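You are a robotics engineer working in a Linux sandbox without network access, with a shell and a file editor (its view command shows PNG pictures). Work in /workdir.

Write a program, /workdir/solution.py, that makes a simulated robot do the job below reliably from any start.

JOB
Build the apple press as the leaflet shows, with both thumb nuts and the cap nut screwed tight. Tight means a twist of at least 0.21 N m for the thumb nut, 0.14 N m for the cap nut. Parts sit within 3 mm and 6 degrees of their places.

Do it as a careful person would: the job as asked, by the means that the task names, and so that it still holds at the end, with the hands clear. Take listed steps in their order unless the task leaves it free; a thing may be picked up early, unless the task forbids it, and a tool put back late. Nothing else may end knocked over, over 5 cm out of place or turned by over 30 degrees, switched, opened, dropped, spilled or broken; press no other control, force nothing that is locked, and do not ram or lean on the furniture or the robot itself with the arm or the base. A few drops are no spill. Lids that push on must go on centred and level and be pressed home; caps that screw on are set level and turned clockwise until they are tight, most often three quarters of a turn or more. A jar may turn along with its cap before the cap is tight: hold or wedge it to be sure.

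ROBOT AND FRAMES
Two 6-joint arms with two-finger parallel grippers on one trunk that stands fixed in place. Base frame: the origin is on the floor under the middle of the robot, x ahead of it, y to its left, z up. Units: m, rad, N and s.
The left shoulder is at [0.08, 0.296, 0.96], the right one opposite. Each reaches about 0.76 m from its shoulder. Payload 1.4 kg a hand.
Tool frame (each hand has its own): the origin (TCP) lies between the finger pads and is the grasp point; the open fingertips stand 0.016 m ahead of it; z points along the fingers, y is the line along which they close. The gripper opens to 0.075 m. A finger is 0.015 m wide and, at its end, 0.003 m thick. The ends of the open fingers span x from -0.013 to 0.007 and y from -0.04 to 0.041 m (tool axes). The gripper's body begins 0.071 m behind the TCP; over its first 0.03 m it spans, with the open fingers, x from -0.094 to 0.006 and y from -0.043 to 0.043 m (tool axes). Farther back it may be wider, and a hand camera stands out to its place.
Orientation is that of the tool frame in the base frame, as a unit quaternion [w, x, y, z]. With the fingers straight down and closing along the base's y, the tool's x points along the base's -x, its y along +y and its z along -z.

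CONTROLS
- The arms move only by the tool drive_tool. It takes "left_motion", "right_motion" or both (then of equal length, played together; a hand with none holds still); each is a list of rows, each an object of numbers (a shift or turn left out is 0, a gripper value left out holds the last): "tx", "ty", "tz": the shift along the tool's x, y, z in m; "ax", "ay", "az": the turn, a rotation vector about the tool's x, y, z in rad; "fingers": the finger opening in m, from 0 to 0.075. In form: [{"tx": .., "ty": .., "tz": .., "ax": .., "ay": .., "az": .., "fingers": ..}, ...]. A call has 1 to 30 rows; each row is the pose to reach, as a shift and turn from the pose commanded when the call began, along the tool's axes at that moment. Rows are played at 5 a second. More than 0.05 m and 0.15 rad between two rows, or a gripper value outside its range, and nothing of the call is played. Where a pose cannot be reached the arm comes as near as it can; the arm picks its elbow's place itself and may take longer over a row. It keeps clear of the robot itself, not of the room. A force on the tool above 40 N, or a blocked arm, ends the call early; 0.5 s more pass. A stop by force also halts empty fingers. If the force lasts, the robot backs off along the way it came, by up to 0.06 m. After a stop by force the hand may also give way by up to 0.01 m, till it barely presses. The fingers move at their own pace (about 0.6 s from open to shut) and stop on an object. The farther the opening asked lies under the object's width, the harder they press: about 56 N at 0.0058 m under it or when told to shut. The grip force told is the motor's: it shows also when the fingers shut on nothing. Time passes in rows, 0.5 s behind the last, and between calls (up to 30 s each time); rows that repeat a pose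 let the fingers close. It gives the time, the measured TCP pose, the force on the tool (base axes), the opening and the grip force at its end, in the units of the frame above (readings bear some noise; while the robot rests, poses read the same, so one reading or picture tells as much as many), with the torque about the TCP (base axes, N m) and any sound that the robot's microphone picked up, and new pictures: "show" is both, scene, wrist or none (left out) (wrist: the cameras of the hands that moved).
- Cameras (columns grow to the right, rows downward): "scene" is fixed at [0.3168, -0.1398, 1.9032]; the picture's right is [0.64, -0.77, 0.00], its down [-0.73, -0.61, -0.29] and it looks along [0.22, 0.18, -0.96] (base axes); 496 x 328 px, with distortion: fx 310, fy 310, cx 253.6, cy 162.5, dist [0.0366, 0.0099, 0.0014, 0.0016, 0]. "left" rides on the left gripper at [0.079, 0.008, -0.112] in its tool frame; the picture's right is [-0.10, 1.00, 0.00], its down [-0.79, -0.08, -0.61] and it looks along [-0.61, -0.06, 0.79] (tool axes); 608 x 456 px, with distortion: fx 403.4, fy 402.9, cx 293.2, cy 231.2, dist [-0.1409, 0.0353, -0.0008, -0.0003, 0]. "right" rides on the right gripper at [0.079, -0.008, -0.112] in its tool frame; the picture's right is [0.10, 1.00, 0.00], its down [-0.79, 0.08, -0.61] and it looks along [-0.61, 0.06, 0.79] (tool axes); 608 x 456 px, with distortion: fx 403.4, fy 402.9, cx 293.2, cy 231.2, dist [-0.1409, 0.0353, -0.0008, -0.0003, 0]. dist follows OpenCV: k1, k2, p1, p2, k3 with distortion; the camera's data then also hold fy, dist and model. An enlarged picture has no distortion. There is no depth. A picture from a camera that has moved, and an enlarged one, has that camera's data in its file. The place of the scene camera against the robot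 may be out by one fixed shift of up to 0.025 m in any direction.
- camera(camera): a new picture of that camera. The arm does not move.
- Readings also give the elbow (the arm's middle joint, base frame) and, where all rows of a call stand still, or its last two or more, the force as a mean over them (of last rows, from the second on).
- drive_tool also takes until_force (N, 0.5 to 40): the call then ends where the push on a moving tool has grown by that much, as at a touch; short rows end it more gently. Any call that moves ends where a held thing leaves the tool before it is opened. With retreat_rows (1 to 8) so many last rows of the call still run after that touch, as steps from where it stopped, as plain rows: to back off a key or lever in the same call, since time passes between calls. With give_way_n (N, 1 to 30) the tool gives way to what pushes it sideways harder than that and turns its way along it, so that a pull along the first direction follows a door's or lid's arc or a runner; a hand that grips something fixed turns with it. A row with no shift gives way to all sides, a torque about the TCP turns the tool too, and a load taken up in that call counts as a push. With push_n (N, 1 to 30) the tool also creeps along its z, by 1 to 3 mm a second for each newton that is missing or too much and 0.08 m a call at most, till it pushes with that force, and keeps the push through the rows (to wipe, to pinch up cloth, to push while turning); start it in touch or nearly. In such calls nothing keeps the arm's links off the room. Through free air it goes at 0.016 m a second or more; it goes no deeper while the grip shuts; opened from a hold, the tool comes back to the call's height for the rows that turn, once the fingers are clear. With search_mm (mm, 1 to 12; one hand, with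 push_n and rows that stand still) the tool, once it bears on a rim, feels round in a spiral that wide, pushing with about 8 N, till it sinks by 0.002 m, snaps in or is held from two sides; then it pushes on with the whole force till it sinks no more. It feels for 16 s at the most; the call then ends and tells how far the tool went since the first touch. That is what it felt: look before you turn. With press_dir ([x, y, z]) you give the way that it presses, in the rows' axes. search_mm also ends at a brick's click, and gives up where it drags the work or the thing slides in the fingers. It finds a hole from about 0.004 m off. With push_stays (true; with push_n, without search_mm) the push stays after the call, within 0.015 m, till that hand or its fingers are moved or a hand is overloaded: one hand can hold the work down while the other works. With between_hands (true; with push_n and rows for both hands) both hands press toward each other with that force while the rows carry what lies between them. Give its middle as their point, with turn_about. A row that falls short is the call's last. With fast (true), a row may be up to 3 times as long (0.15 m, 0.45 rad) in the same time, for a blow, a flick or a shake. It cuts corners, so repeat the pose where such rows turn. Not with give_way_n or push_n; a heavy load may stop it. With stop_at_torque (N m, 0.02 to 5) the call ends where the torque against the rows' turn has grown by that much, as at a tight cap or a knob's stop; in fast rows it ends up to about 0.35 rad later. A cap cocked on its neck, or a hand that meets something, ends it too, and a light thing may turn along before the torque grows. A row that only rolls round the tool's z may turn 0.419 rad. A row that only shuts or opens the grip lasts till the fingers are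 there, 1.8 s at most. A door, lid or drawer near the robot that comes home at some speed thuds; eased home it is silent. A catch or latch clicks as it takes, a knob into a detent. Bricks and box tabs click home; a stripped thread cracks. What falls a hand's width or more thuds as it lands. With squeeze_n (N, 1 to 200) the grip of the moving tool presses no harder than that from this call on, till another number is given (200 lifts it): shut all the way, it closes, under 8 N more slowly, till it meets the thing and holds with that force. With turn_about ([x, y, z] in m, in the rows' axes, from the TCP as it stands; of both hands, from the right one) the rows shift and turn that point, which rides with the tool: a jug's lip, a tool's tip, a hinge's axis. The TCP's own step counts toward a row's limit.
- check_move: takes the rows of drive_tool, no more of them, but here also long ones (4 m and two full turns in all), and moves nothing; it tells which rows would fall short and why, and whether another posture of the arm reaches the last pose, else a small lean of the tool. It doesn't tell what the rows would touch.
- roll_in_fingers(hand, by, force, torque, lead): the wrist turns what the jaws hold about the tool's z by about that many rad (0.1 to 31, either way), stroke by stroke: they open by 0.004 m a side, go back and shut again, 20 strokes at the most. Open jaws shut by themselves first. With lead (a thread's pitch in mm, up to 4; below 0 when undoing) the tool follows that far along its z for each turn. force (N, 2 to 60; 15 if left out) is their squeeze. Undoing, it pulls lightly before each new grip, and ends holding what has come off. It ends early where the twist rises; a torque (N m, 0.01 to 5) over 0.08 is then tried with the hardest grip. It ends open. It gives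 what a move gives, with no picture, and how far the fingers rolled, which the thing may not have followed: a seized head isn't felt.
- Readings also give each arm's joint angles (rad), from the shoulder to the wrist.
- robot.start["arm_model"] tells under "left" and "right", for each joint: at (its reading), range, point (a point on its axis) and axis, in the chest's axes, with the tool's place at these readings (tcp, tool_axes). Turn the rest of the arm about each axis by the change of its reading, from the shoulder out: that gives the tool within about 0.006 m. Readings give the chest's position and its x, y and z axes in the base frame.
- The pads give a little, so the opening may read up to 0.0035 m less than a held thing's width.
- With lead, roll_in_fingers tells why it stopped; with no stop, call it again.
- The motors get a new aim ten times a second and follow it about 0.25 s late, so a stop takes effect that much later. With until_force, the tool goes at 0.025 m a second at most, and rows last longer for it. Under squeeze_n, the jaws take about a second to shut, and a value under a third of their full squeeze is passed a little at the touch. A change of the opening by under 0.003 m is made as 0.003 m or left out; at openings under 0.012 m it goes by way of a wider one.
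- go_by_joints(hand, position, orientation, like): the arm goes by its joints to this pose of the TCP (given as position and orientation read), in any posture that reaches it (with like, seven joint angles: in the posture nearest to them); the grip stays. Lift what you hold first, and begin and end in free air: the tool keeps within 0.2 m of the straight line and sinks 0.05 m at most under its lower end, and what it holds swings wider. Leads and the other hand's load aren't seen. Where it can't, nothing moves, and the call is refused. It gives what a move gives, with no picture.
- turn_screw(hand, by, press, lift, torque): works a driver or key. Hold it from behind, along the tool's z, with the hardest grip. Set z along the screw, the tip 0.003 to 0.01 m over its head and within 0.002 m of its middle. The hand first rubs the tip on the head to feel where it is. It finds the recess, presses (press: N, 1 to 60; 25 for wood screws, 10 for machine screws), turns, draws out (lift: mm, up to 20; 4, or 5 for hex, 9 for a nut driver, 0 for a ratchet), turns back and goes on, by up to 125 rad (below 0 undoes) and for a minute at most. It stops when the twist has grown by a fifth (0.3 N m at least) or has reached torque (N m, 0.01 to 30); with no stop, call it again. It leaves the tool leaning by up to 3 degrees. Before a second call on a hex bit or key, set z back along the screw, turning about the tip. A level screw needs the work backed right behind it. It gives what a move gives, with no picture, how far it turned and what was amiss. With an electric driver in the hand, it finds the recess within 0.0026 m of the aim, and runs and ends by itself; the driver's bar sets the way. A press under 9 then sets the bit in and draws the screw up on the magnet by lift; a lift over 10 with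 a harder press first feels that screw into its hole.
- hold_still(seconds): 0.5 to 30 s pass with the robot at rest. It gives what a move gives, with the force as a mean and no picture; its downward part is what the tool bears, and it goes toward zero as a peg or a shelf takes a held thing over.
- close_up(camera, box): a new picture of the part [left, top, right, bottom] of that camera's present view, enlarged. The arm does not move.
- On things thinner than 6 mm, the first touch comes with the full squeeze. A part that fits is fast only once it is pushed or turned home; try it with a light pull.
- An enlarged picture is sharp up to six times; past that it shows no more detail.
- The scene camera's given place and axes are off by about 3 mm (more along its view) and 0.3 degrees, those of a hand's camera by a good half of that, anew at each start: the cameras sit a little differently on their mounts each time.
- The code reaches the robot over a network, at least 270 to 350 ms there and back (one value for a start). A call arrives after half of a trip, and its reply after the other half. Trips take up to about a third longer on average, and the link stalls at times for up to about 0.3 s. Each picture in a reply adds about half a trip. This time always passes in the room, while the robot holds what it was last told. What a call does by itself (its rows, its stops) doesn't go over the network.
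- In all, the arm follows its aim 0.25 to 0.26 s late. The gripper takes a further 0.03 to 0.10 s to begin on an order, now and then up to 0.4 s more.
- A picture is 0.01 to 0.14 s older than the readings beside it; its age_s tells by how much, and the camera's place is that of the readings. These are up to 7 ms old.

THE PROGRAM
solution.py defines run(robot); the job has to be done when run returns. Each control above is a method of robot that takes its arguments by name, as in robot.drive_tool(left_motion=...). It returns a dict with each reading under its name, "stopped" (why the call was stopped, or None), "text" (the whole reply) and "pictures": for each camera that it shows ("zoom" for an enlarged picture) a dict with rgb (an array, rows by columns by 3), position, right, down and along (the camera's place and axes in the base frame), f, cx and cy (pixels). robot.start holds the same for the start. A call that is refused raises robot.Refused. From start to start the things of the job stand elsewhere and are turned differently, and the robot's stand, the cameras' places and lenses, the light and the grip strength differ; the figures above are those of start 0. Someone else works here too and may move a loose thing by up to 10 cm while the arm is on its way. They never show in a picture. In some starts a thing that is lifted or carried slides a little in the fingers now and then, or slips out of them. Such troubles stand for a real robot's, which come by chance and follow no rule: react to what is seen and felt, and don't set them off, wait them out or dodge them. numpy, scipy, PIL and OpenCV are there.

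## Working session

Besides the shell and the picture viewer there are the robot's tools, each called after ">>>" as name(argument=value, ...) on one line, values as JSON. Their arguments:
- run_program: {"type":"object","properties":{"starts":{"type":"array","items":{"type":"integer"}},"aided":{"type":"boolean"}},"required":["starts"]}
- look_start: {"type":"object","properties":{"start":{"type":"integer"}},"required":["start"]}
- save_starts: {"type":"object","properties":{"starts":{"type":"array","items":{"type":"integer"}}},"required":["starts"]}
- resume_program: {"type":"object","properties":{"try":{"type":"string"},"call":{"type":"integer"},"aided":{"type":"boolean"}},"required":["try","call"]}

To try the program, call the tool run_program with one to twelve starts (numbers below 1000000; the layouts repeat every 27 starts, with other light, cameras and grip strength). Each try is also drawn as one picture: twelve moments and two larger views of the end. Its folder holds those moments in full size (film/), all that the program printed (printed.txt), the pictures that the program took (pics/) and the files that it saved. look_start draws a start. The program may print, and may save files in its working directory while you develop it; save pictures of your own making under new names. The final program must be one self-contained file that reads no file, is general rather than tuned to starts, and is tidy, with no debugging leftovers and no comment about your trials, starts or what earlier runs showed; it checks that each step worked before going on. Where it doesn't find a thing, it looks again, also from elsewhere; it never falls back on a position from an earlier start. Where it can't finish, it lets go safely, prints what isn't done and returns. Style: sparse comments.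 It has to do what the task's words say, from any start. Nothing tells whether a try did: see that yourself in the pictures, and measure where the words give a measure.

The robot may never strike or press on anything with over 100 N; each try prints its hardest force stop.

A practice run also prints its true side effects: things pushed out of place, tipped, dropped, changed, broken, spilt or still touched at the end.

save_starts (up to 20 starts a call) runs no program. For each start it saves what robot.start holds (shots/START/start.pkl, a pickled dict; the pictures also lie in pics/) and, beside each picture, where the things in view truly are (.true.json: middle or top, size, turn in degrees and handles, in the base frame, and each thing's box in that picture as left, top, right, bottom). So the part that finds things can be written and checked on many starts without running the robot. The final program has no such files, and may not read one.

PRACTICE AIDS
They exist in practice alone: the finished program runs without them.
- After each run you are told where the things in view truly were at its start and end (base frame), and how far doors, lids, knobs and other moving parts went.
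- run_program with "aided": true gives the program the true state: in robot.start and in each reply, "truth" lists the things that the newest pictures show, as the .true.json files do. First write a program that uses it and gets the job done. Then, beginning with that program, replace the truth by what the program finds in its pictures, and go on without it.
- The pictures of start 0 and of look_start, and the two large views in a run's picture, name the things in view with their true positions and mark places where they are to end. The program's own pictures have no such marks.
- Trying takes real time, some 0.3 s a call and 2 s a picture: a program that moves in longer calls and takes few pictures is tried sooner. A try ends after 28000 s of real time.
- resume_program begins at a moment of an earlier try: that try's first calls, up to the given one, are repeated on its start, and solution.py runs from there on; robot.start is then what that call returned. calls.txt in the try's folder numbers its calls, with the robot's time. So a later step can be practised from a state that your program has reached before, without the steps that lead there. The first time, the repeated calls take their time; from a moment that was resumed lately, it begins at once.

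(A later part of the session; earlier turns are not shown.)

```bash
cd /workdir; cat src/a_math.py src/b_shapes.py src/c_parts.py
```

```text
"""Builds the apple press.

Every part is measured by fitting an edge model to the pictures. One Kalman filter
holds the poses of the parts together with the calibration of the arms and cameras.
"""
from itertools import product

import cv2
import numpy as np
from scipy.linalg import block_diag
from scipy.spatial import ConvexHull
from scipy.spatial.distance import cdist

MM = 0.001
DEG = np.pi / 180
TABLE = 0.74
UP = np.array([0.0, 0.0, 1.0])
DOWN = np.diag([-1.0, 1.0, -1.0])


class Setback(Exception):
    """A step did not work out and may be tried again."""


# ---------------------------------------------------------------- geometry

def turn(v):
    return cv2.Rodrigues(np.array(v, float))[0]


def unturn(R):
    return cv2.Rodrigues(np.ascontiguousarray(R))[0].ravel()


def pose(R=np.eye(3), p=(0, 0, 0)):
    T = np.eye(4)
    T[:3, :3], T[:3, 3] = R, p
    return T


def flat(x=0.0, y=0.0, z=0.0, yaw=0.0):
    return pose(turn([0, 0, yaw]), (x, y, z))


def leaning(p, heading, pitch):
    """A tool pose whose fingers lean from straight down toward the heading."""
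    return pose(turn([0, 0, heading]) @ turn([0, -pitch, 0]) @ DOWN, p)


def moved(T, by):
    return pose(T[:3, :3], T[:3, 3] + by)


def inv(T):
    return pose(T[:3, :3].T, -T[:3, :3].T @ T[:3, 3])


def exp(x):
    return pose(turn(x[3:]), x[:3])


def log(T):
    return np.r_[T[:3, 3], unturn(T[:3, :3])]


def between(A, B, t):
    R = turn(t * unturn(B[:3, :3] @ A[:3, :3].T)) @ A[:3, :3]
    return pose(R, A[:3, 3] + t * (B[:3, 3] - A[:3, 3]))


def adjoint(T):
    R, A = T[:3, :3], np.zeros((6, 6))
    A[:3, :3] = A[3:, 3:] = R
    A[:3, 3:] = np.cross(T[:3, 3], R.T).T
    return A


def apply(T, P):
    return P @ T[:3, :3].T + T[:3, 3]


def norm(v):
    return np.linalg.norm(v, axis=-1)


def yaw_of(T):
    return np.arctan2(T[1, 0], T[0, 0])


def tilt_of(T):
    return np.arccos(np.clip(T[2, 2], -1, 1))


def wrap(a, period=2 * np.pi):
    return (a + period / 2) % period - period / 2


def from_quaternion(q):
    w, v = q[0], np.array(q[1:], float)
    return turn(2 * np.arctan2(norm(v), w) * v / max(norm(v), 1e-12))


def to_quaternion(R):
    v = unturn(R)
    return [float(c) for c in np.r_[np.cos(norm(v) / 2), v * np.sinc(norm(v) / (2 * np.pi)) / 2]]


def spread(xy, z, tilt, yaw):
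    """Covariance of a pose from its deviations in mm and degrees."""
    return np.diag(np.r_[np.broadcast_to(xy, 2) * MM, z * MM, np.broadcast_to(tilt, 2) * DEG, yaw * DEG] ** 2)


# ---------------------------------------------------------------- shapes

def ngon(r, n=12, x=0.0, y=0.0, phase=0.0):
    a = phase + np.arange(n) * 2 * np.pi / n
    return np.c_[x + r * np.cos(a), y + r * np.sin(a)]


def octagon(half):
    return ngon(half / np.cos(np.pi / 8), 8, phase=np.pi / 8)


def rect(hx, hy, x=0.0, y=0.0):
    return np.array([[x + hx, y + hy], [x - hx, y + hy], [x - hx, y - hy], [x + hx, y - hy]], float)


def level(outline, z):
    return np.c_[outline, np.full(len(outline), z)]


def turned(outline, a):
    return outline @ turn([0, 0, a])[:2, :2].T


class Shape:
    """The edges and convex solids of a thing, given in mm and kept in m."""

    def __init__(self):
        self.lines, self.circles, self.cones, self.tori, self.hulls = [], [], [], [], []

    def edge(self, a, b):
        self.lines.append(np.array([a, b], float) * MM)

    def loop(self, outline, z):
        P = level(outline, z)
        for a, b in zip(P, np.roll(P, -1, 0)):
            self.edge(a, b)

    def circle(self, r, z, x=0.0, y=0.0):
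        self.circles.append(np.array([x, y, z, r]) * MM)

    def solid(self, *corners):
        self.hulls.append(np.vstack(corners) * MM)

    def prism(self, outline, z0, z1, top=None, ends=(0, 1), ribs=True):
        top = outline if top is None else top
        self.solid(level(outline, z0), level(top, z1))
        for end in ends:
            self.loop((outline, top)[end], (z0, z1)[end])
        if ribs:
            for a, b in zip(level(outline, z0), level(top, z1)):
                self.edge(a, b)

    def cylinder(self, r, z0, z1, x=0.0, y=0.0, ends=(0, 1), solid=True):
        self.cones.append(np.array([x, y, z0, z1, r]) * MM)
        if solid:
            self.solid(level(ngon(r, 16, x, y), z0), level(ngon(r, 16, x, y), z1))
        for end in ends:
            self.circle(r, (z0, z1)[end], x, y)

    def tube(self, outer, inner, z0, z1, skip=()):
        for k in range(len(outer)):
            if k not in skip:
                piece = np.array([outer[k - 1], outer[k], inner[k], inner[k - 1]])
                self.solid(level(piece, z0), level(piece, z1))

    def done(self):
        self.lines = np.array(self.lines).reshape(-1, 2, 3)
        self.circles = np.array(self.circles).reshape(-1, 4)
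        hulls = [ConvexHull(H) for H in self.hulls]
        faces = [np.unique(np.round(H.equations, 7), axis=0) for H in hulls]
        self.faces = np.array([np.resize(F, (max(map(len, faces)), 4)) for F in faces])
        self.low = np.array([H.min(0) for H in self.hulls])
        self.high = np.array([H.max(0) for H in self.hulls])
        self.corners = np.vstack(self.hulls)
        self.centre = (self.low.min(0) + self.high.max(0)) / 2
        self.radius = norm(self.corners - self.centre).max()
        self._triangles = np.vstack([H.points[H.simplices] for H in hulls])
        self._skins = {}
        return self

    def skin(self, step):
        """Points spread over the surface."""
        if step not in self._skins:
            points = []
            for a, b, c in self._triangles:
                n = int(max(norm(b - a), norm(c - a), norm(c - b)) / (0.7 * step)) + 1
                i, j = np.triu_indices(n + 1)
                points.append(a + np.outer(i, b - a) / n + np.outer(j - i, c - a) / n)
            P = np.vstack([self.corners] + points)
            keep = np.unique(np.round(P / step).astype(int) @ [1, 1 << 10, 1 << 20], return_index=True)[1]
            self._skins[step] = np.vstack([np.unique(self.corners, axis=0), P[keep[keep >= len(self.corners)]]])
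        return self._skins[step]

    def outline(self, eye, step):
        """Points and directions along every edge and silhouette."""
        lines = [self.lines]
        for x, y, z0, z1, r in self.cones:
            d = np.hypot(eye[0] - x, eye[1] - y)
            if d > r:
                for side in (-1, 1):
                    a = np.arctan2(eye[1] - y, eye[0] - x) + side * np.arccos(r / d)
                    lines.append([[[x + r * np.cos(a), y + r * np.sin(a), z] for z in (z0, z1)]])
        lines = np.vstack(lines)
        along = lines[:, 1] - lines[:, 0]
        i, t = self._divide(norm(along), step)
        P, D = [lines[i, 0] + t[:, None] * along[i]], [along[i] / norm(along[i])[:, None]]
        i, t = self._divide(2 * np.pi * self.circles[:, 3], step)
        out = np.c_[np.cos(2 * np.pi * t), np.sin(2 * np.pi * t), 0 * t]
        P.append(self.circles[i, :3] + self.circles[i, 3:] * out)
        D.append(np.cross(UP, out))
        for R, r, z in self.tori:
            out = level(ngon(1, int(2 * np.pi * R / step) + 1), 0)
            core = R * out + z * UP
            across, height = ((eye - core) * out).sum(1), eye[2] - z
            for side in (-1, 1):
                b = np.arctan2(height, across) + side * np.arccos(np.minimum(r / np.hypot(height, across), 1))
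                P.append(core + r * (np.cos(b)[:, None] * out + np.sin(b)[:, None] * UP))
                D.append(np.cross(UP, out))
        return np.vstack(P), np.vstack(D)

    @staticmethod
    def _divide(lengths, step):
        n = (lengths / step + 0.7).astype(int)
        i = np.repeat(np.arange(len(n)), n)
        return i, (np.arange(len(i)) - (np.cumsum(n) - n)[i] + 0.5) / n[i]

    def hides(self, P, eye, grow=-0.3 * MM):
        """Which of the points lie behind this shape, seen from the eye."""
        V = eye - P
        C = (self.low + self.high) / 2 - eye
        nearest = np.clip(-(V @ C.T) / (V * V).sum(1)[:, None], 0, 1)
        gap = (C * C).sum(1) + 2 * nearest * (V @ C.T) + nearest ** 2 * (V * V).sum(1)[:, None]
        i, k = np.nonzero(gap < (norm(self.high - self.low) / 2 + abs(grow)) ** 2)
        F = self.faces[k]
        a = np.einsum('nfc,nc->nf', F[..., :3], P[i]) + F[..., 3] - grow
        b = np.einsum('nfc,nc->nf', F[..., :3], V[i])
        b[np.abs(b) < 1e-9] = 1e-9
        enter = np.where(b < 0, -a / b, 0).max(1, initial=0)
        leave = np.where(b > 0, -a / b, 1).min(1, initial=1)
        hidden = np.zeros(len(P), bool)
        hidden[i[enter < leave]] = True
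        return hidden

    def distance(self, P, radii, cap):
        """The least distance of the spheres from this shape, up to the cap."""
        near = norm(np.maximum(np.maximum(self.low.min(0) - P, P - self.high.max(0)), 0)) < cap + radii
        P, radii = P[near], radii[near]
        box = norm(np.maximum(np.maximum(self.low - P[:, None], P[:, None] - self.high), 0))
        i, k = np.nonzero(box < cap + radii[:, None])
        F = self.faces[k]
        d = (np.einsum('nfc,nc->nf', F[..., :3], P[i]) + F[..., 3]).max(1, initial=-1)
        return (np.where(d > 0, np.maximum(d, box[i, k]), d) - radii[i]).min(initial=cap)


def stand_shape(floor=39.8, rim=53.5, under=33.1, R=83.7, boss=45.4, boss_z=57.3, top=42.9, top_z=61.2, post=98.5,
                post_r=7.95, shoulder=185, stud=4.8, tip=212, spout=111.5, ear_x=113.2, ear_z=47.6):
    s = Shape()
    s.cylinder(R, under, rim, solid=False)
    s.solid(level(ngon(R, 16), under), level(ngon(R, 16), floor))
    s.tube(ngon(R, 24), ngon(R - 2.7, 24), floor, rim, skip=(18, 19))
    s.prism(octagon(boss), floor, boss_z)
    s.prism(octagon(boss), boss_z, top_z, octagon(top), ends=(1,), ribs=False)
    for r, n in ((0, 1), (10.5, 6), (21, 12), (31.5, 18)):
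        for x, y in ngon(r, n):
            s.circle(1.85, top_z, x, y)
    for side in (-1, 1):
        s.cylinder(post_r, ear_z, shoulder, side * post, ends=(1,))
        s.cylinder(stud, shoulder, tip - 1.5, side * post, ends=())
        s.circle(stud - 1.2, tip, side * post)
        s.prism(rect((ear_x - R) / 2, 15.5, side * (ear_x + R) / 2), 33.6, ear_z)
    s.prism(rect(13, (spout - R) / 2, 0, -(spout + R) / 2), under, 47, ends=(0,))
    for k in range(4):
        leg = np.array([[80, -8.4, 31], [116, -8.4, 4], [116, 8.4, 4], [80, 8.4, 31]])
        leg = apply(flat(yaw=(k + 0.5) * np.pi / 2), leg)
        for i in range(3):
            s.edge(leg[i], leg[i + 1])
        s.solid(leg, leg - [0, 0, 4])
    return s.done()


def ring_shape(out=67.55, inn=46.75, h=19.8, wall=2.7, pw=18.2):
    s = Shape()
    s.tube(octagon(out), octagon(inn), 0, h)
    for half in (out, inn):
        s.loop(octagon(half), 0)
        s.loop(octagon(half), h)
    for k in range(8):
        s.loop(turned(rect((out - inn) / 2 - wall, pw, (out + inn) / 2), k * np.pi / 4), h)
    return s.done()


def stave_shape(t=6.9, w=17.45, sh=94.5, tt=3.5, ch=106.3, ct=1.3, cw=15.3, h=110, z0=0.0, c=1.0):
    s = Shape()
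    s.prism(rect(t, w), z0 + c, sh, ends=(1,))
    s.loop(rect(t - c, w - c), z0)
    s.prism(rect(tt, w), sh, ch, ends=(1,))
    s.prism(rect(tt, w), ch, h, rect(ct, cw), ends=(1,), ribs=False)
    return s.done()


def hoop_shape(out=64.15, inn=61.35, h=25.7):
    s = Shape()
    s.tube(octagon(out), octagon(inn), 0, h)
    for half in (out, inn):
        s.loop(octagon(half), 0)
        s.loop(octagon(half), h)
    return s.done()


def plate_shape(R=47.4, h=12.4, stem=13.15, cr=12.65, top=67.2):
    s = Shape()
    s.cylinder(R, 0, h)
    s.cylinder(stem, h, top - 1, ends=())
    s.circle(cr, top)
    return s.done()


def beam_shape(L=115.1, w=15, h=16.9, hole=98.5, hr=5.8, hub=20.1, hub0=-0.7, hub1=19.3, sr=7.9, s0=-36, s1=48,
               sq=5, sq1=61, st=4, top=71.2):
    s = Shape()
    s.prism(rect(L, w), 0, h)
    for side in (-1, 1):
        s.circle(hr, h, side * hole)
    s.cylinder(hub, hub0, hub1)
    s.cylinder(sr, s0, s1, ends=())
    s.prism(rect(sq, sq), s1, sq1, ends=(1,))
    s.cylinder(st, sq1, top - 1, ends=())
    s.circle(st - 1.2, top)
    return s.done()


def wheel_shape(R=49.3, r=5.6, z=6.6, hub=16, h=13.6, sq=5.5, sw=4.1):
    s = Shape()
    s.tori.append((R * MM, r * MM, z * MM))
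    s.tube(ngon(R + 0.75 * r, 16), ngon(R - 0.65 * r, 16), z - 0.65 * r, z + 0.65 * r)
    s.cylinder(hub, 0, h - 0.5)
    s.loop(rect(sq, sq), h)
    for k in range(4):
        spoke = turned(rect((R - r - hub) / 2 - 1, sw, (R - r + hub) / 2), k * np.pi / 2)
        s.edge(*level(spoke[:2], z))
        s.edge(*level(spoke[2:], z))
        s.solid(level(spoke, z - 1), level(spoke, z + 0.2))
    return s.done()


def nut_shape(neck=10.8, R=14.75, z0=5.5, z1=16, top=14.1, h=17, hole=5.3):
    s = Shape()
    s.cylinder(neck, 0, z0, ends=(0,))
    s.cylinder(R, z0, z1, ends=(0,))
    s.circle(top, h)
    s.circle(hole, h)
    return s.done()


def cap_shape(neck=10.1, R=13.1, z0=5.1, z1=16.5, r2=12.6, z2=17.1, r3=10.1, z3=20):
    s = Shape()
    s.cylinder(neck, 0, z0, ends=(0,))
    s.cylinder(R, z0, z1, ends=(0,))
    s.circle(r2, z2)
    s.circle(r3, z3)
    s.solid(level(ngon(11), z1), level(ngon(r3 - 0.5), z3 - 0.3), level(ngon(4), 22.5))
    return s.done()


def rack_shape(L=99.5, w=63, h=10, ox=13.3, oy=23.6, ix=8.8, iy=19.3, top=26.3):
    s = Shape()
    s.prism(rect(L, w), 0, h)
    for x, y in SLOTS / MM:
        s.prism(rect(ox, oy, x, y), h, top, ends=(1,), ribs=False)
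        s.loop(rect(ix, iy, x, y), top)
    return s.done()


def rest_shape(L=79.5, w=27, h=12, x=66.2, cx=7.8, cy=23.3, top=57.5):
    s = Shape()
    s.prism(rect(L, w), 0, h)
    for side in (-1, 1):
        s.prism(rect(cx, cy, side * x), h, top)
    return s.done()


def hand_shape(opening):
    s = Shape()
    for side in (-1, 1):
        def finger(*P):
            return (np.array(P, float) + [0, opening / 2, 0]) * [1, side, 1]
        tip, heel, tip_back = (7.4, -0.8, 11.4), (-4.4, -0.8, 11.4), (7.4, 2.1, 11.4)
        knee, root, root_back = (8.2, 6.3, -15.4), (8.6, 1.6, -48), (8.6, 19.6, -48)
        for a, b in ((tip, root), (tip_back, knee), (knee, root_back), (heel, (-39.9, 1, -27)), (tip, heel)):
            s.edge(*finger(a, b))
        waist = (knee, (8.2, 1, -15.4), (-29, 0, -15.4), (-29, 4.3, -15.4))
        s.solid(finger(tip, heel, tip_back, (-4.4, 2.1, 11.4), (1.5, 0, 15.5), (-2, 0, 15.5), *waist))
        s.solid(finger(root, root_back, (-60, 1, -48), (-60, 19.6, -48), *waist))
        s.solid(finger(*level(rect(51.5, 10.5, -42.5, 10.5), -48), *level(rect(51.5, 13, -42.5, 13), -66)))
    s.solid(level(rect(51, 45, -43), -58), level(rect(51, 45, -43), -85))
    return s.done()


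SLOTS = np.array([[x, y] for y in (-35, 35) for x in (-75, -25, 25, 75)]) * MM
```

```bash
cd /workdir; cat src/d_vision.py src/e_world.py
```

```text
# ---------------------------------------------------------------- pictures

def camera_pose(picture):
    u, _, v = np.linalg.svd(np.c_[picture['right'], picture['down'], picture['along']])
    return pose(u @ v, picture['position'])


def edge_maps(image):
    """Edge strength for each of eight directions, less the clutter around it."""
    gx, gy = cv2.Sobel(image, -1, 1, 0, scale=1 / 8), cv2.Sobel(image, -1, 0, 1, scale=1 / 8)
    add = np.ones((1, 3), np.float32)
    xx, xy, yy = (cv2.transform(g, add) for g in (gx * gx, gx * gy, gy * gy))
    total = xx + yy + 1e-6
    strength, c2, s2 = total / (total + 25), (xx - yy) / total, 2 * xy / total
    maps = []
    for a in np.arange(8) * np.pi / 4:
        share = (1 + float(np.cos(a)) * c2 + float(np.sin(a)) * s2) / 2
        share *= share
        e = cv2.GaussianBlur(strength * share * share, (0, 0), 0.8)
        maps.append(e - 0.7 * cv2.blur(e, (11, 11)))
    return np.array(maps)


def direction_bins(normals):
    return np.round(np.arctan2(normals[:, 1], normals[:, 0]) / (np.pi / 8)).astype(int) % 8


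class Lens:
    def __init__(self, picture):
        self.size = np.array(picture['rgb'].shape[1::-1])
        self.f = np.array([picture['f'], picture.get('fy', picture['f'])])
        self.c = np.array([picture['cx'], picture['cy']]) - 0.5
        self.dist = np.array(picture.get('dist', np.zeros(5)), float)

    def pixels(self, C):
        z = np.maximum(C[..., 2], 1e-3)
        x, y = C[..., 0] / z, C[..., 1] / z
        k1, k2, p1, p2, k3 = self.dist
        r2 = np.minimum(x * x + y * y, 1.5)
        g = 1 + r2 * (k1 + r2 * (k2 + r2 * k3))
        return np.stack([x * g + 2 * p1 * x * y + p2 * (r2 + 2 * x * x),
                         y * g + p1 * (r2 + 2 * y * y) + 2 * p2 * x * y], -1) * self.f + self.c

    def inside(self, uv, border=3):
        return ((uv > border) & (uv < self.size - 1 - border)).all(-1)


class View(Lens):
    """A picture, and what stood between its camera and the work when it was taken."""

    def __init__(self, picture, camera):
        super().__init__(picture)
        self.camera, self.rgb = camera, picture['rgb']
        self.image = cv2.GaussianBlur(np.sqrt(self.rgb.astype(np.float32) + 4) * 16, (0, 0), 0.7)
        self._maps = {}

    def maps(self, shrink):
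        if shrink not in self._maps:
            image = self.image
            if shrink > 1:
                image = cv2.resize(cv2.GaussianBlur(image, (0, 0), 0.4 * shrink), None, fx=1 / shrink, fy=1 / shrink)
            self._maps[shrink] = edge_maps(image)
        return self._maps[shrink]

    def peaks(self, uv, normals, reach):
        """Places and strengths of the edges that cross each normal."""
        steps = np.arange(-reach - 2, reach + 3)
        profile = 0
        for side in (-1.5, 0, 1.5):
            at = (uv + side * normals[:, ::-1] * [-1, 1])[:, None] + normals[:, None] * steps[:, None]
            at = at.astype(np.float32)
            profile += cv2.remap(self.image, at[..., 0], at[..., 1], cv2.INTER_LINEAR,
                                 borderMode=cv2.BORDER_REPLICATE) / 3
        slope = norm(profile[:, 2:] - profile[:, :-2]) / 2
        a, b, c = slope[:, :-2], slope[:, 1:-1], slope[:, 2:]
        top = (b > a) & (b >= c) & (b > 1.2)
        place = steps[2:-2] + np.where(top, 0.5 * (a - c) / np.minimum(a - 2 * b + c, -1e-6), 0)
        return place, np.where(top, b * b / (b * b + 16), 0)


class Match:
    """Fits a shape to a view, from a pose T in the camera's frame with covariance S."""

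    def __init__(self, view, shape, T, S, screens):
        self.view, self.shape, self.screens = view, shape, screens
        self.prior, self.T, self.S = T, T, S
        self.quality, self.count, self.share, self.surprise = 0.0, 0, 0.0, 0.0
        self.information = None

    def sample(self, spacing):
        eye = inv(self.T)[:3, 3]
        self.scale = self.view.f[0] / norm(eye - self.shape.centre)
        P, D = self.shape.outline(eye, spacing / self.scale)
        C = apply(self.T, P)
        inside = self.view.inside(self.view.pixels(C)) & (C[:, 2] > 0.02)
        keep = np.flatnonzero(inside)[::inside.sum() // 900 + 1]
        facing = keep[~self.shape.hides(P[keep], eye)]
        keep = facing[~self.screens(C[facing])]
        self.P, self.D, self.count = P[keep], D[keep], len(keep)
        self.share = inside.mean() * len(keep) / max(len(facing), 1)
        return self.count >= 12

    def linearise(self):
        """Pixels, their normals, and how the pixels move with the pose."""
        C, R = apply(self.T, self.P), self.T[:3, :3]
        uv = self.view.pixels(C)
        G = np.stack([self.view.pixels(C + 1e-5 * axis) - uv for axis in R.T], -1) / 1e-5
        along = np.einsum('nuc,nc->nu', G, self.D)
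        normals = along[:, ::-1] * [1, -1] / (norm(along)[:, None] + 1e-9)
        return uv, normals, np.concatenate([G, np.cross(self.P[:, None], G)], -1)

    def search(self):
        """Beam search through the likely poses, from coarse edge maps to fine ones."""
        rng = np.random.default_rng(0)
        root = np.linalg.cholesky(self.S + 1e-14 * np.eye(6))
        J = self.linearise()[2].reshape(-1, 6) @ root
        _, blur, axes = np.linalg.svd(J / np.sqrt(self.count), full_matrices=False)
        if blur[0] < 1.5:
            return True
        root = root @ axes.T
        shrink = int(2 ** np.clip(np.floor(np.log2(blur[0] / 3)), 0, 3))
        beam = best = np.zeros(6)
        width = np.full(6, 1.4)
        for shrink in [s for s in (8, 4, 2, 1) for _ in range(2) if s <= shrink]:
            pick = slice(None, None, self.count // 200 + 1)
            uv, normals, J = (a[pick] for a in self.linearise())
            beam = np.atleast_2d(beam)
            trials = beam[np.arange(2500) % len(beam)] + width * (blur > 0.4) * rng.standard_normal((2500, 6))
            trials[:len(beam)] = beam
            maps = self.view.maps(shrink)
            shifts = ((trials - best) @ root.T).astype(np.float32)
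            x, y = (np.clip((uv[:, k] + 0.5 + shifts @ J[:, k].T.astype(np.float32)) / shrink, 0,
                            maps.shape[2 - k] - 1).astype(int) for k in (0, 1))
            score = maps[direction_bins(normals), y, x].mean(1) - 0.002 * (trials ** 2).sum(1)
            beam = trials[np.argsort(-score)[:25]]
            best, width = beam[0], np.minimum(0.9 * shrink / np.maximum(blur, 1e-6), 0.7)
            self.T = self.prior @ exp(root @ best)
        return self.sample(5)

    def run(self):
        if not self.sample(5) or not self.search():
            return self
        # Three more unknowns take up how much the thing is wider, deeper or taller than its model.
        stiffness = np.linalg.inv(self.S + 1e-14 * np.eye(6))
        priors = block_diag(stiffness, np.eye(3) / (0.2 * MM) ** 2)
        for width in (2.0, 1.4, 1.0, 0.8):
            uv, normals, J = self.linearise()
            J = np.einsum('nu,nuc->nc', normals, J)
            J = np.c_[J, J[:, :3] * np.tanh((self.P - self.shape.centre) / (3 * MM))]
            place, strength = self.view.peaks(uv, normals, int(3 * width + 1))
            strength *= self.view.inside(uv)[:, None]
            # Errors along one edge go together, so many points count as few.
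            noise = (0.3 ** 2 + (0.12 * MM * self.scale) ** 2) * max(self.count / 25, 1)
            offset, step = np.r_[log(inv(self.prior) @ self.T), 0, 0, 0], np.zeros(9)
            for _ in range(6):
                w = strength * np.exp(-0.5 * ((place - (J @ step)[:, None]) / width) ** 2)
                total = w.sum(1)
                target, weight = (w * place).sum(1) / (total + 1e-9), total / (total + 0.15)
                H = (J.T * weight) @ J / noise
                step = np.linalg.solve(H + priors, J.T @ (weight * target) / noise - priors @ offset)
            self.T = self.T @ exp(step[:6])
        self.information = H[:6, :6] - H[:6, 6:] @ np.linalg.solve((H + priors)[6:, 6:], H[6:, :6])
        offset = log(inv(self.prior) @ self.T)
        self.quality, self.surprise = weight.mean(), np.sqrt(offset @ stiffness @ offset)
        return self


# ---------------------------------------------------------------- the estimate

class Frame:
    """A pose on its parent (or in the room) whose error is part of the filter."""

    def __init__(self, world, parent, T, S):
        self.world, self.parent, self.rel = world, parent, T
        self.states = world.add(self, S)

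    @property
    def T(self):
        return self.parent.T @ self.rel if self.parent else self.rel

    def jacobian(self):
        J = np.zeros((6, len(self.world.P)))
        if self.parent:
            J = adjoint(inv(self.rel)) @ self.parent.jacobian()
        J[:, self.states] += np.eye(6)
        return J

    def correct(self, dx):
        self.rel = self.rel @ exp(dx)

    def loosen(self, S):
        self.world.P[self.states, self.states] += S

    def put(self, parent, T, S):
        """Forgets the pose and starts from a new one."""
        self.parent, self.rel = parent, T
        self.world.P[self.states] = self.world.P[:, self.states] = 0
        self.loosen(S)

    def attach(self, parent):
        """Keeps the pose, but from now on rides on another parent."""
        rel = inv(parent.T) @ self.T if parent else self.T
        J, P = self.jacobian(), self.world.P
        if parent:
            J -= adjoint(inv(rel)) @ parent.jacobian()
        P[self.states] = J @ P
        P[:, self.states] = P @ J.T
        self.parent, self.rel = parent, rel

    def relative(self, base):
        """The pose in another frame, and its Jacobian."""
        T = inv(base.T) @ self.T
        return T, self.jacobian() - adjoint(inv(T)) @ base.jacobian()


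class Body(Frame):
    def __init__(self, world, name, shape, parent, T, S):
        super().__init__(world, parent, T, S)
        self.name, self.shape = name, shape


class World:
    def __init__(self):
        self.P, self.frames = np.zeros((0, 0)), []
        self.bodies, self.arms = [], []

    def add(self, frame, S):
        n = len(self.P)
        self.P = np.pad(self.P, (0, len(S)))
        self.P[n:, n:] = S
        self.frames.append(frame)
        return slice(n, len(self.P))

    def correct(self, dx):
        for frame in self.frames:
            frame.correct(dx[frame.states])

    def screens(self, camera, body, at=None):
        """A test for points, in the camera's frame, that something other than the body hides."""
        eye = inv(camera.T if at is None else at)
        hands = [arm.hand for arm in self.arms if at is None or arm.camera is not camera]
        solids = [(b.shape, inv(eye @ b.T)) for b in self.bodies + hands if b is not body]
        balls = [arm.balls() for arm in self.arms if arm.camera is not camera]
        centres, radii = apply(eye, np.vstack([b[0] for b in balls])), np.concatenate([b[1] for b in balls])

        def blocked(C, centres, radii):
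            t = np.clip(C @ centres.T / (C * C).sum(1)[:, None], 0, 1)
            return norm(t[..., None] * C[:, None] - centres) < radii

        def test(C):
            hidden = blocked(C, centres, radii).any(1)
            for shape, T in solids:
                near = blocked(C, apply(inv(T), shape.centre)[None], shape.radius)[:, 0]
                i = np.flatnonzero(near & ~hidden)
                if len(i):
                    hidden[i] = shape.hides(apply(T, C[i]), T[:3, 3], 0.2 * MM)
            return hidden
        return test

    def match(self, view, body):
        T, A = body.relative(view.camera)
        return Match(view, body.shape, T, A @ self.P @ A.T, self.screens(view.camera, body)).run()

    def accept(self, match, body):
        """Iterated Kalman update with the pose that the match has found."""
        camera, dx = match.view.camera, np.zeros(len(self.P))
        for _ in range(3 if norm(log(inv(match.prior) @ match.T)[3:]) > 0.5 * DEG else 1):
            T, A = body.relative(camera)
            PA = self.P @ A.T
            S = A @ PA + 1e-14 * np.eye(6)
            new = PA @ np.linalg.solve(S, log(inv(T) @ match.T) + A @ dx)
            self.correct(new - dx)
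            dx = new
        self.P -= PA @ np.linalg.solve(np.eye(6) + match.information @ S, match.information) @ PA.T
        self.P = (self.P + self.P.T) / 2

    def observe(self, view, body, least=0.5):
        match = self.match(view, body)
        match.good = match.quality > least and match.surprise < 6
        if match.good:
            self.accept(match, body)
        return match
```

```bash
cd /workdir; cat src/f_arm.py
```

```text
# ---------------------------------------------------------------- the arms

JOINTS = [0, 1, 3, 4, 5, 6]
STIFFNESS = np.array([80, 80, 80, 10, 10, 10.0])
FRICTION = np.array([5.5, 5, 7, 7, 9.5, 10]) * 1e-3
BACKLASH = np.array([3.8, 1.4, 0.4, 0.3, 1.2, 1.2]) * 1e-3
WANDER = np.array([2.4, 1.6, 2.0, 2.0, 1.6, 1.6]) * 1e-3
STRAIGHT_ELBOW = 0.24
ELBOW_ROOM = 0.05
OPEN = 75 * MM
HANDS = {}


def hand(opening):
    key = int(round(opening / MM))
    if key not in HANDS:
        HANDS[key] = hand_shape(key)
    return HANDS[key]


class Linkage:
    """Closed-form kinematics; links in the arm's plane are complex numbers."""

    def __init__(self, model, chest):
        q, self.range = np.array(model['at'])[JOINTS], np.array(model['range'])[JOINTS]
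        if model['axis'][0][2] > 0:
            mirror, zero = np.array([-1, 1, 1, 1, -1, -1]), np.array([0, 0, 0, 0, np.pi, 0])
            q, self.range = zero + mirror * q, np.sort(zero + mirror * self.range.T, 0).T
        self.range[2, 0] = STRAIGHT_ELBOW + 0.1
        points = np.array(model['point'])[JOINTS] + chest
        self.foot, plane = points[0], turn([0, 0, -q[0]])
        points, axis = (points - self.foot) @ plane, np.array(model['axis'])[JOINTS[4]] @ plane
        points[4] += axis * ((points[5] - points[4]) @ axis)
        c = points[:, 0] + 1j * points[:, 2]
        self.shoulder, self.links = c[1], np.diff(c[1:5]) * np.exp(1j * np.cumsum(q[1:4]))
        self.start = pose(np.array(model['tool_axes']).T, np.array(model['tcp']) + chest)
        self.tool = (self.start[:3, 3] - self.foot - plane @ (points[4] * [1, 0, 1])) @ self.start[:3, :3]

    def forward(self, q):
        """The tool's pose from the foot, and each joint's point and axis."""
        plane, pitch = turn([0, 0, -q[0]]), np.cumsum(q[1:4])
        c = np.cumsum(np.r_[0, self.shoulder, self.links * np.exp(-1j * pitch), 0])
        points = np.c_[c.real, np.zeros(6), c.imag] @ plane.T
        R = plane @ turn([0, pitch[2] - np.pi, 0]) @ turn([q[4] - np.pi / 2, 0, 0])
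        axes = np.array([-UP, plane[:, 1], plane[:, 1], plane[:, 1], R[:, 0], R[:, 2]])
        R = R @ turn([0, 0, q[5]]) @ DOWN
        return pose(R, points[5] + R @ self.tool), points, axes

    def inverse(self, T):
        """Joint angles for a pose from the foot, and by how far it is out of reach."""
        wrist = T[:3, 3] - T[:3, :3] @ self.tool
        heading = np.arctan2(wrist[1], wrist[0])
        M = turn([0, 0, -heading]) @ T[:3, :3] @ DOWN
        pitch = np.pi + np.arctan2(M[0, 2], M[2, 2])
        upper, fore, neck = self.links
        span = np.hypot(wrist[0], wrist[1]) + 1j * wrist[2] - neck * np.exp(-1j * pitch) - self.shoulder
        bend = np.arccos(np.clip((abs(span) ** 2 - abs(upper) ** 2 - abs(fore) ** 2) / (2 * abs(upper * fore)), -1, 1))
        elbow = bend + np.angle(fore / upper)
        shoulder = np.angle((upper + fore * np.exp(-1j * elbow)) / span)
        q = [-heading, shoulder, elbow, pitch - shoulder - elbow, np.arccos(np.clip(M[1, 2], -1, 1)),
             np.arctan2(M[1, 0], M[1, 1])]
        return np.array(q), max(abs(span) - abs(upper) - abs(fore), 0)


class Arm(Frame):
    """An arm's calibration, and moves that allow for its friction, play and softness."""

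    def __init__(self, world, robot, side):
        start = robot.start
        self.world, self.robot, self.side, self.parent = world, robot, side, None
        self.sign = 1 if side == 'left' else -1
        self.linkage = Linkage(start['arm_model'][side], np.array(start['chest position']))
        self.offsets, self.wander = np.zeros(6), np.zeros(6)
        self.base, self.end = pose(p=self.linkage.foot), pose()
        sd = np.r_[[0.025, 0.035, 0.035, 0.045, 0.03, 0.03], WANDER, [4 * MM] * 3, [0.01] * 3, [3 * MM] * 3, [0.02] * 3]
        self.states = world.add(self, np.diag(sd ** 2))
        picture = start['pictures'][side]
        self.mount = inv(self.linkage.start) @ camera_pose(picture)
        self.camera = Frame(world, self, self.mount, spread(1.7, 1.7, 0.25, 0.25))
        self.camera.name, self.camera.lens = side, Lens(picture)
        self.hand = Body(world, side + ' hand', hand(OPEN), self, pose(), np.zeros((6, 6)))
        self.q, self.play, self.drive = None, np.zeros(6), np.zeros(6)
        self.friction, self.bias, self.run = np.ones(6), np.array([0, -0.1, -0.05, 0, 0, 0]), np.zeros(6)
        self.doubt = np.tile(np.diag([0.2, 0.2]) ** 2, (6, 1, 1))
        self.held, self.adrift = None, False
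        self.take_readings(start)
        self.command = self.q.copy()
        world.arms.append(self)

    # -- where it is

    @property
    def angles(self):
        return self.q - BACKLASH * self.play

    @property
    def T(self):
        return self.place(self.angles)

    def place(self, q):
        return self.base @ self.linkage.forward(q + self.offsets + self.wander)[0] @ self.end

    def solve(self, T):
        """Joint angles for a true pose, and how much room they leave to the limits."""
        q, short = self.linkage.inverse(inv(self.base) @ T @ inv(self.end))
        q = q - self.offsets - self.wander
        room = min((q - self.linkage.range[:, 0]).min(), (self.linkage.range[:, 1] - q).min())
        return q, min(room, -10 * short) if short else room

    def jacobian(self):
        T, points, axes = self.linkage.forward(self.angles + self.offsets + self.wander)
        T = T @ self.end
        joints = np.c_[np.cross(axes, T[:3, 3] - points) @ T[:3, :3], axes @ T[:3, :3]].T
        J = np.zeros((6, len(self.world.P)))
        J[:, self.states] = np.c_[joints, joints, adjoint(inv(T)), np.eye(6)]
        return J

    def correct(self, dx):
        self.offsets, self.wander = self.offsets + dx[:6], self.wander + dx[6:12]
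        self.base, self.end = self.base @ exp(dx[12:18]), self.end @ exp(dx[18:])

    def forget(self, share):
        """Part of the small error that the calibration cannot explain is drawn anew."""
        i, keep, P = slice(self.states.start + 6, self.states.start + 12), np.sqrt(np.ones(6) - share), self.world.P
        self.wander = self.wander * keep
        P[i] *= keep[:, None]
        P[:, i] *= keep
        P[i, i] += np.diag(share * WANDER ** 2)

    def balls(self, q=None):
        """Spheres that cover the arm behind the gripper's body."""
        T, points, _ = self.linkage.forward((self.angles if q is None else q) + self.offsets)
        wrist = apply(T @ self.end, np.array([[-44, 0, -100], [-44, 0, -135], [82, 0, -118], [50, 0, -112]]) * MM)
        links = np.vstack([np.linspace(points[k], points[k + 1], 5)[1:] for k in (1, 2)])
        centres = np.vstack([wrist, links, points[4], points[4] + 0.04 * (T[:3, :3] @ [-1, 0, 0])])
        return apply(self.base, centres), np.r_[32, 32, 18, 8, [42] * 8, 38, 34] * MM

    def take_pose(self, T):
        q = self.linkage.inverse(moved(T, -self.linkage.foot))[0]
        if self.q is not None:
            self.play = np.clip(self.play + (q - self.q) / BACKLASH, -1, 1)
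        self.q = q

    def take_readings(self, reply):
        self.take_pose(pose(from_quaternion(reply[self.side + '_orientation']), reply[self.side + '_position']))
        self.width = reply[self.side + '_grip_width']
        self.hand.shape = hand(self.width)

    # -- moving

    def give(self, q, force, point, torque=(0, 0, 0)):
        """How far the joints must be led for the hand to exert a force at a point of the tool."""
        T, points, axes = self.linkage.forward(q + self.offsets)
        return (np.cross(axes, apply(T, point) - points) @ force + axes @ np.array(torque, float)) / STIFFNESS

    def drag(self, q, load):
        """The lead that overcomes each joint's friction, which grows with its load."""
        T, points, axes = self.linkage.forward(q + self.offsets)
        centres = [(points[1] + points[2]) / 2, (points[2] + points[3]) / 2, points[4], apply(T, np.array([-0.03, 0, -0.08]))]
        masses = np.array([[1.4, 1, 0.8, 0.8]] * 2 + [[0, 1, 0.8, 0.8], [0, 0, 0.8, 0.8]] + [[0, 0, 0, 0.8]] * 2)
        weight = 9.81 * np.cross(axes, masses @ centres - masses.sum(1)[:, None] * points)[:, 2]
        return FRICTION + 0.145 * np.abs(weight / STIFFNESS + load)

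    def follow(self, path, fingers=None, lead=None, hold=2, free=True, **options):
        """Plays joint angles row by row; lead is added to press on something."""
        steps, commands = np.diff([self.angles] + list(path), axis=0), []
        for k, (q, step) in enumerate(zip(path, steps)):
            self.drive = np.clip(self.drive + step / 0.0015, -1, 1)
            self.run = np.where(self.run * self.drive < 0, 0, self.run) + step
            load = np.zeros(6) if lead is None else lead[k].copy()
            if self.held:
                load += self.give(q, 9.81 * self.held.mass * UP, apply(self.held.rel, self.held.shape.centre))
            drag = self.drag(q, load)
            commands.append(q + load + BACKLASH * self.drive + drag * (self.friction * self.drive + self.bias))
        reply = self.send(commands + commands[-1:] * hold, fingers, options)
        travel, sure = np.abs(steps).sum(), (self.run * self.drive > 0.012) & (np.abs(self.drive) == 1)
        self.forget(np.r_[0.1 if travel < 0.2 and sure[0] else 0.6, [1 - np.exp(-travel / 0.5) * 0.95] * 5])
        if free and not self.adrift:
            self.play = np.where(sure, self.drive, self.play)
            self.learn(sure & (np.abs(steps.sum(0)) > 0.004), (path[-1] - self.angles) / drag, travel)
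        return reply

    def learn(self, sure, miss, travel):
        """Tracks each joint's friction and sag from how far it fell short."""
        for j in range(6):
            P, h = self.doubt[j], np.array([self.drive[j], 1.0])
            P += np.eye(2) * 0.015 ** 2 * (1 + 2 * travel)
            if sure[j] and abs(miss[j]) < 1.2:
                gain = P @ h / (h @ P @ h + 0.25 ** 2)
                self.friction[j] += gain[0] * miss[j]
                self.bias[j] += gain[1] * miss[j]
                P -= np.outer(gain, h @ P)

    def send(self, commands, fingers, options):
        rows, low, high = [], *self.linkage.range.T
        for q in commands:
            last, q = rows[-1] if rows else self.command, np.clip(q, low - 0.02, high)
            step = log(inv(self.linkage.forward(last)[0]) @ self.linkage.forward(q)[0])
            n = int(max(norm(step[:3]) / 0.047, norm(step[3:]) / 0.14)) + 1
            rows += list(np.linspace(last, q, n + 1)[1:])
        for i in range(0, len(rows), 30):
            origin = inv(self.linkage.forward(self.command)[0])
            motion = [dict(zip(('tx', 'ty', 'tz', 'ax', 'ay', 'az'),
                               map(float, log(origin @ self.linkage.forward(q)[0])))) for q in rows[i:i + 30]]
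            for row, opening in zip(motion, [] if fingers is None else np.broadcast_to(fingers, len(rows))[i:]):
                row['fingers'] = float(opening)
            reply = self.robot.drive_tool(**{self.side + '_motion': motion}, **options)
            self.command = rows[i:i + 30][-1]
            self.take_readings(reply)
            if reply['stopped']:
                for arm in self.world.arms:
                    arm.take_readings(reply)
                    arm.command, arm.drive = arm.q.copy(), np.zeros(6)
            elif 'out of reach' in reply['text']:
                self.command = self.q + self.drag(self.q, 0) * (self.friction * self.drive + self.bias)
                reply['stopped'] = 'fell short'
            if reply['stopped']:
                self.adrift = True
                break
        return reply

    def anchor(self):
        """After a stop the commanded pose is known only roughly, so it is set anew."""
        if self.adrift:
            T = moved(self.linkage.forward(self.command)[0], self.linkage.foot)
            try:
                self.take_readings(self.robot.go_by_joints(hand=self.side, position=T[:3, 3].tolist(),
                                                           orientation=to_quaternion(T[:3, :3])))
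                self.adrift = False
            except self.robot.Refused:
                pass

    def timed(self, waypoints, speed=1.0):
        """Rows along the waypoints, with rounded corners and a soft start and stop."""
        def cost(Q):
            T = [self.linkage.forward(q)[0] for q in Q]
            steps = np.array([log(inv(A) @ B) for A, B in zip(T, T[1:])])
            return np.max([norm(steps[:, :3]) / 0.04, norm(steps[:, 3:]) / 0.12,
                           np.abs(np.diff(Q, axis=0)).max(1) / 0.15], 0) + 1e-6

        def resample(Q, at):
            along = np.r_[0, np.cumsum(cost(Q))]
            return np.array([np.interp(at(along[-1]), along, column) for column in Q.T]).T

        def profile(length):
            n = int(np.ceil(min(length / speed + 2.5, np.sqrt(10 * length / speed) + 9 * (length > 2.5 * speed))))
            k = np.arange(n) + 0.5
            v = np.minimum(np.minimum(k, n - k) / 2.5, 1)
            return length * np.cumsum(v) / v.sum()

        Q = resample(np.array(waypoints), lambda length: np.linspace(0, length, int(2 * length) + 6))
        for _ in range(3):
            Q[1:-1] = (Q[:-2] + 2 * Q[1:-1] + Q[2:]) / 4
        return resample(Q, profile)

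    def line(self, goal, speed=0.4):
        n = int(norm(goal[:3, 3] - self.T[:3, 3]) / 0.01) + 2
        solved = [self.solve(between(self.T, goal, t)) for t in np.linspace(0, 1, n)]
        if min(room for _, room in solved[1:]) < -0.02:
            raise Setback('out of reach')
        return self.timed([q for q, _ in solved], speed)

    def glide(self, goal, speed=0.4, **options):
        return self.follow(self.line(goal, speed), **options)

    def steer(self, point, goal, force=np.zeros(3)):
        """A short, exact move of a point of the tool, for which the two hand joints rest."""
        ways = np.array([[1, 0, 0, 0, 0, 0], [0, 1, 0, -1, 0, 0], [0, 0, 1, -1, 0, 0]], float)
        q, start, path = self.angles, apply(self.T, point), []
        shares = np.linspace(0, 1, int(norm(goal - start) / 0.004) + 3)[1:]
        for share in shares:
            for _ in range(2):
                at = apply(self.place(q), point)
                J = np.array([apply(self.place(q + 1e-4 * way), point) - at for way in ways]).T / 1e-4
                q = q + np.linalg.solve(J, start + share * (goal - start) - at) @ ways
            path.append(q)
        if (q - self.angles)[0] * self.drive[0] < 0 and abs(q - self.angles)[0] < 0.0012:
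            path = [np.r_[self.angles[0], q[1:]] for q in path]
        self.drive[4:] = 0
        return self.push(path, np.outer(shares ** 2, force), point) if force.any() else self.follow(path)

    def push(self, path, forces, point, **options):
        lead = [self.give(q, force, point) for q, force in zip(path, forces)]
        return self.follow(path, lead=lead, free=False, **options)

    def relax(self):
        self.drive = np.zeros(6)
        return self.follow([self.angles], hold=1, free=False)

    def grip(self, opening, rows=4, **options):
        return self.send([self.command] * rows, opening, options)

    # -- keeping clear

    def cover(self, q, opening, held, step):
        """Points and spheres that stand for the arm and what it holds."""
        T, shape = self.place(q), self.hand.shape if opening is None else hand(opening)
        centres, radii = self.balls(q)
        P = [apply(T, shape.skin(step))]
        if held is None and self.held:
            held = self.held.shape, self.held.rel
        if held:
            P.append(apply(T @ held[1], held[0].skin(9 * MM)))
        P = np.vstack(P)
        return np.vstack([P, centres]), np.r_[np.zeros(len(P)), radii]

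    def clearance(self, q, opening=None, ignore=(), cap=0.03, held=None):
        """The least gap to the table and to the things on it."""
        P, sizes = self.cover(q, opening, held, (7 if cap > 0.01 else 4) * MM)
        gap = min(cap, (P[:, 2] - sizes).min() - self.world.floor)
        low, high = (P - sizes[:, None]).min(0), (P + sizes[:, None]).max(0)
        for body in self.world.bodies:
            if body is not self.held and body not in ignore:
                B = body.T
                middle = apply(B, body.shape.centre)
                if norm(np.clip(middle, low, high) - middle) < body.shape.radius + cap:
                    near = norm(P - middle) < body.shape.radius + cap + sizes
                    gap = min(gap, body.shape.distance(apply(inv(B), P[near]), sizes[near], cap))
        return gap

    def apart(self, q, opening=None):
        """The least gap to the other arm."""
        (A, a), (B, b) = self.cover(q, opening, None, 0.02), self.other.cover(self.other.angles, None, None, 0.02)
        return (cdist(A, B) - a[:, None] - b).min()

    @property
    def other(self):
        return self.world.arms[self.world.arms[0] is self]

    def raised(self, q, height, back=0.0):
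        """The same hand higher up, drawn in as far as the reach demands."""
        T = self.place(q)
        inward = (self.linkage.foot - T[:3, 3]) * [1, 1, 0]
        for pull in back + np.arange(0, 0.2, 0.02):
            new, room = self.solve(moved(T, height * UP + pull * inward / norm(inward)))
            if room > 0.02:
                return new
        return q - [0, 2 * height, 0, 0, 0, 0]

    def route(self, goal, opening=None, margin=0.018):
        self.anchor()
        start = self.angles
        ends = [(self.place(q), max(self.clearance(q, opening), -0.004) - 0.003) for q in (start, goal)]
        z, shy = np.array([T[2, 3] for T, _ in ends]), min(ELBOW_ROOM, self.apart(start, opening) - 0.005)

        def free(path):
            Q = np.vstack([start, path])
            Q = np.vstack([Q[1:-1], (Q[1:] + Q[:-1]) / 2])
            for q in Q[np.random.default_rng(0).permutation(len(Q))]:
                p = self.place(q)[:3, 3]
                need = min([margin] + [gap + 0.12 * max(norm(p - T[:3, 3]) - 0.03, 0) for T, gap in ends])
                if self.clearance(q, opening, cap=margin + MM) < need or self.apart(q, opening) < shy:
                    return False
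            return True

        plans = [[start, goal]]
        for back in (0, 0.06, 0.14):
            for extra in (0, 0.03, 0.06, 0.1, 0.15, 0.2):
                heights = z.max() + extra - z
                plans.append([start, self.raised(start, heights[0], back), self.raised(goal, heights[1], back), goal])
                if back:
                    plans.append([start, self.raised(start, heights[0])] + plans[-1][1:3]
                                 + [self.raised(goal, heights[1]), goal])
        plans.sort(key=lambda plan: np.abs(np.diff(plan, axis=0)).max(1).sum())
        for plan in plans:
            path = self.timed(plan)
            if free(path):
                return path
        return None

    def travel(self, goal, fingers=None):
        (q, room), opening = self.solve(goal), max(fingers or 0, self.width)
        if room < 0:
            raise Setback('out of reach')
        path = self.route(q, opening)
        if path is None and not self.other.held:
            self.other.park()
        for margin in (0.018, 0.011, 0.006):
            path = self.route(q, opening, margin) if path is None else path
        if path is None:
            raise Setback('no free way')
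        return self.follow(path, fingers)

    def park(self):
        q = self.solve(leaning((0.27, self.sign * 0.36, 1.0), self.sign * 15 * DEG, 10 * DEG))[0]
        if np.abs(q - self.angles).max() > 0.1:
            for margin in (0.018, 0.008):
                path = self.route(q, None, margin)
                if path is not None:
                    return self.follow(path)
            raise Setback('no free way')
        return None

    def make_room(self, poses):
        if min(self.apart(self.solve(T)[0]) for T in poses) < ELBOW_ROOM:
            self.other.park()
```

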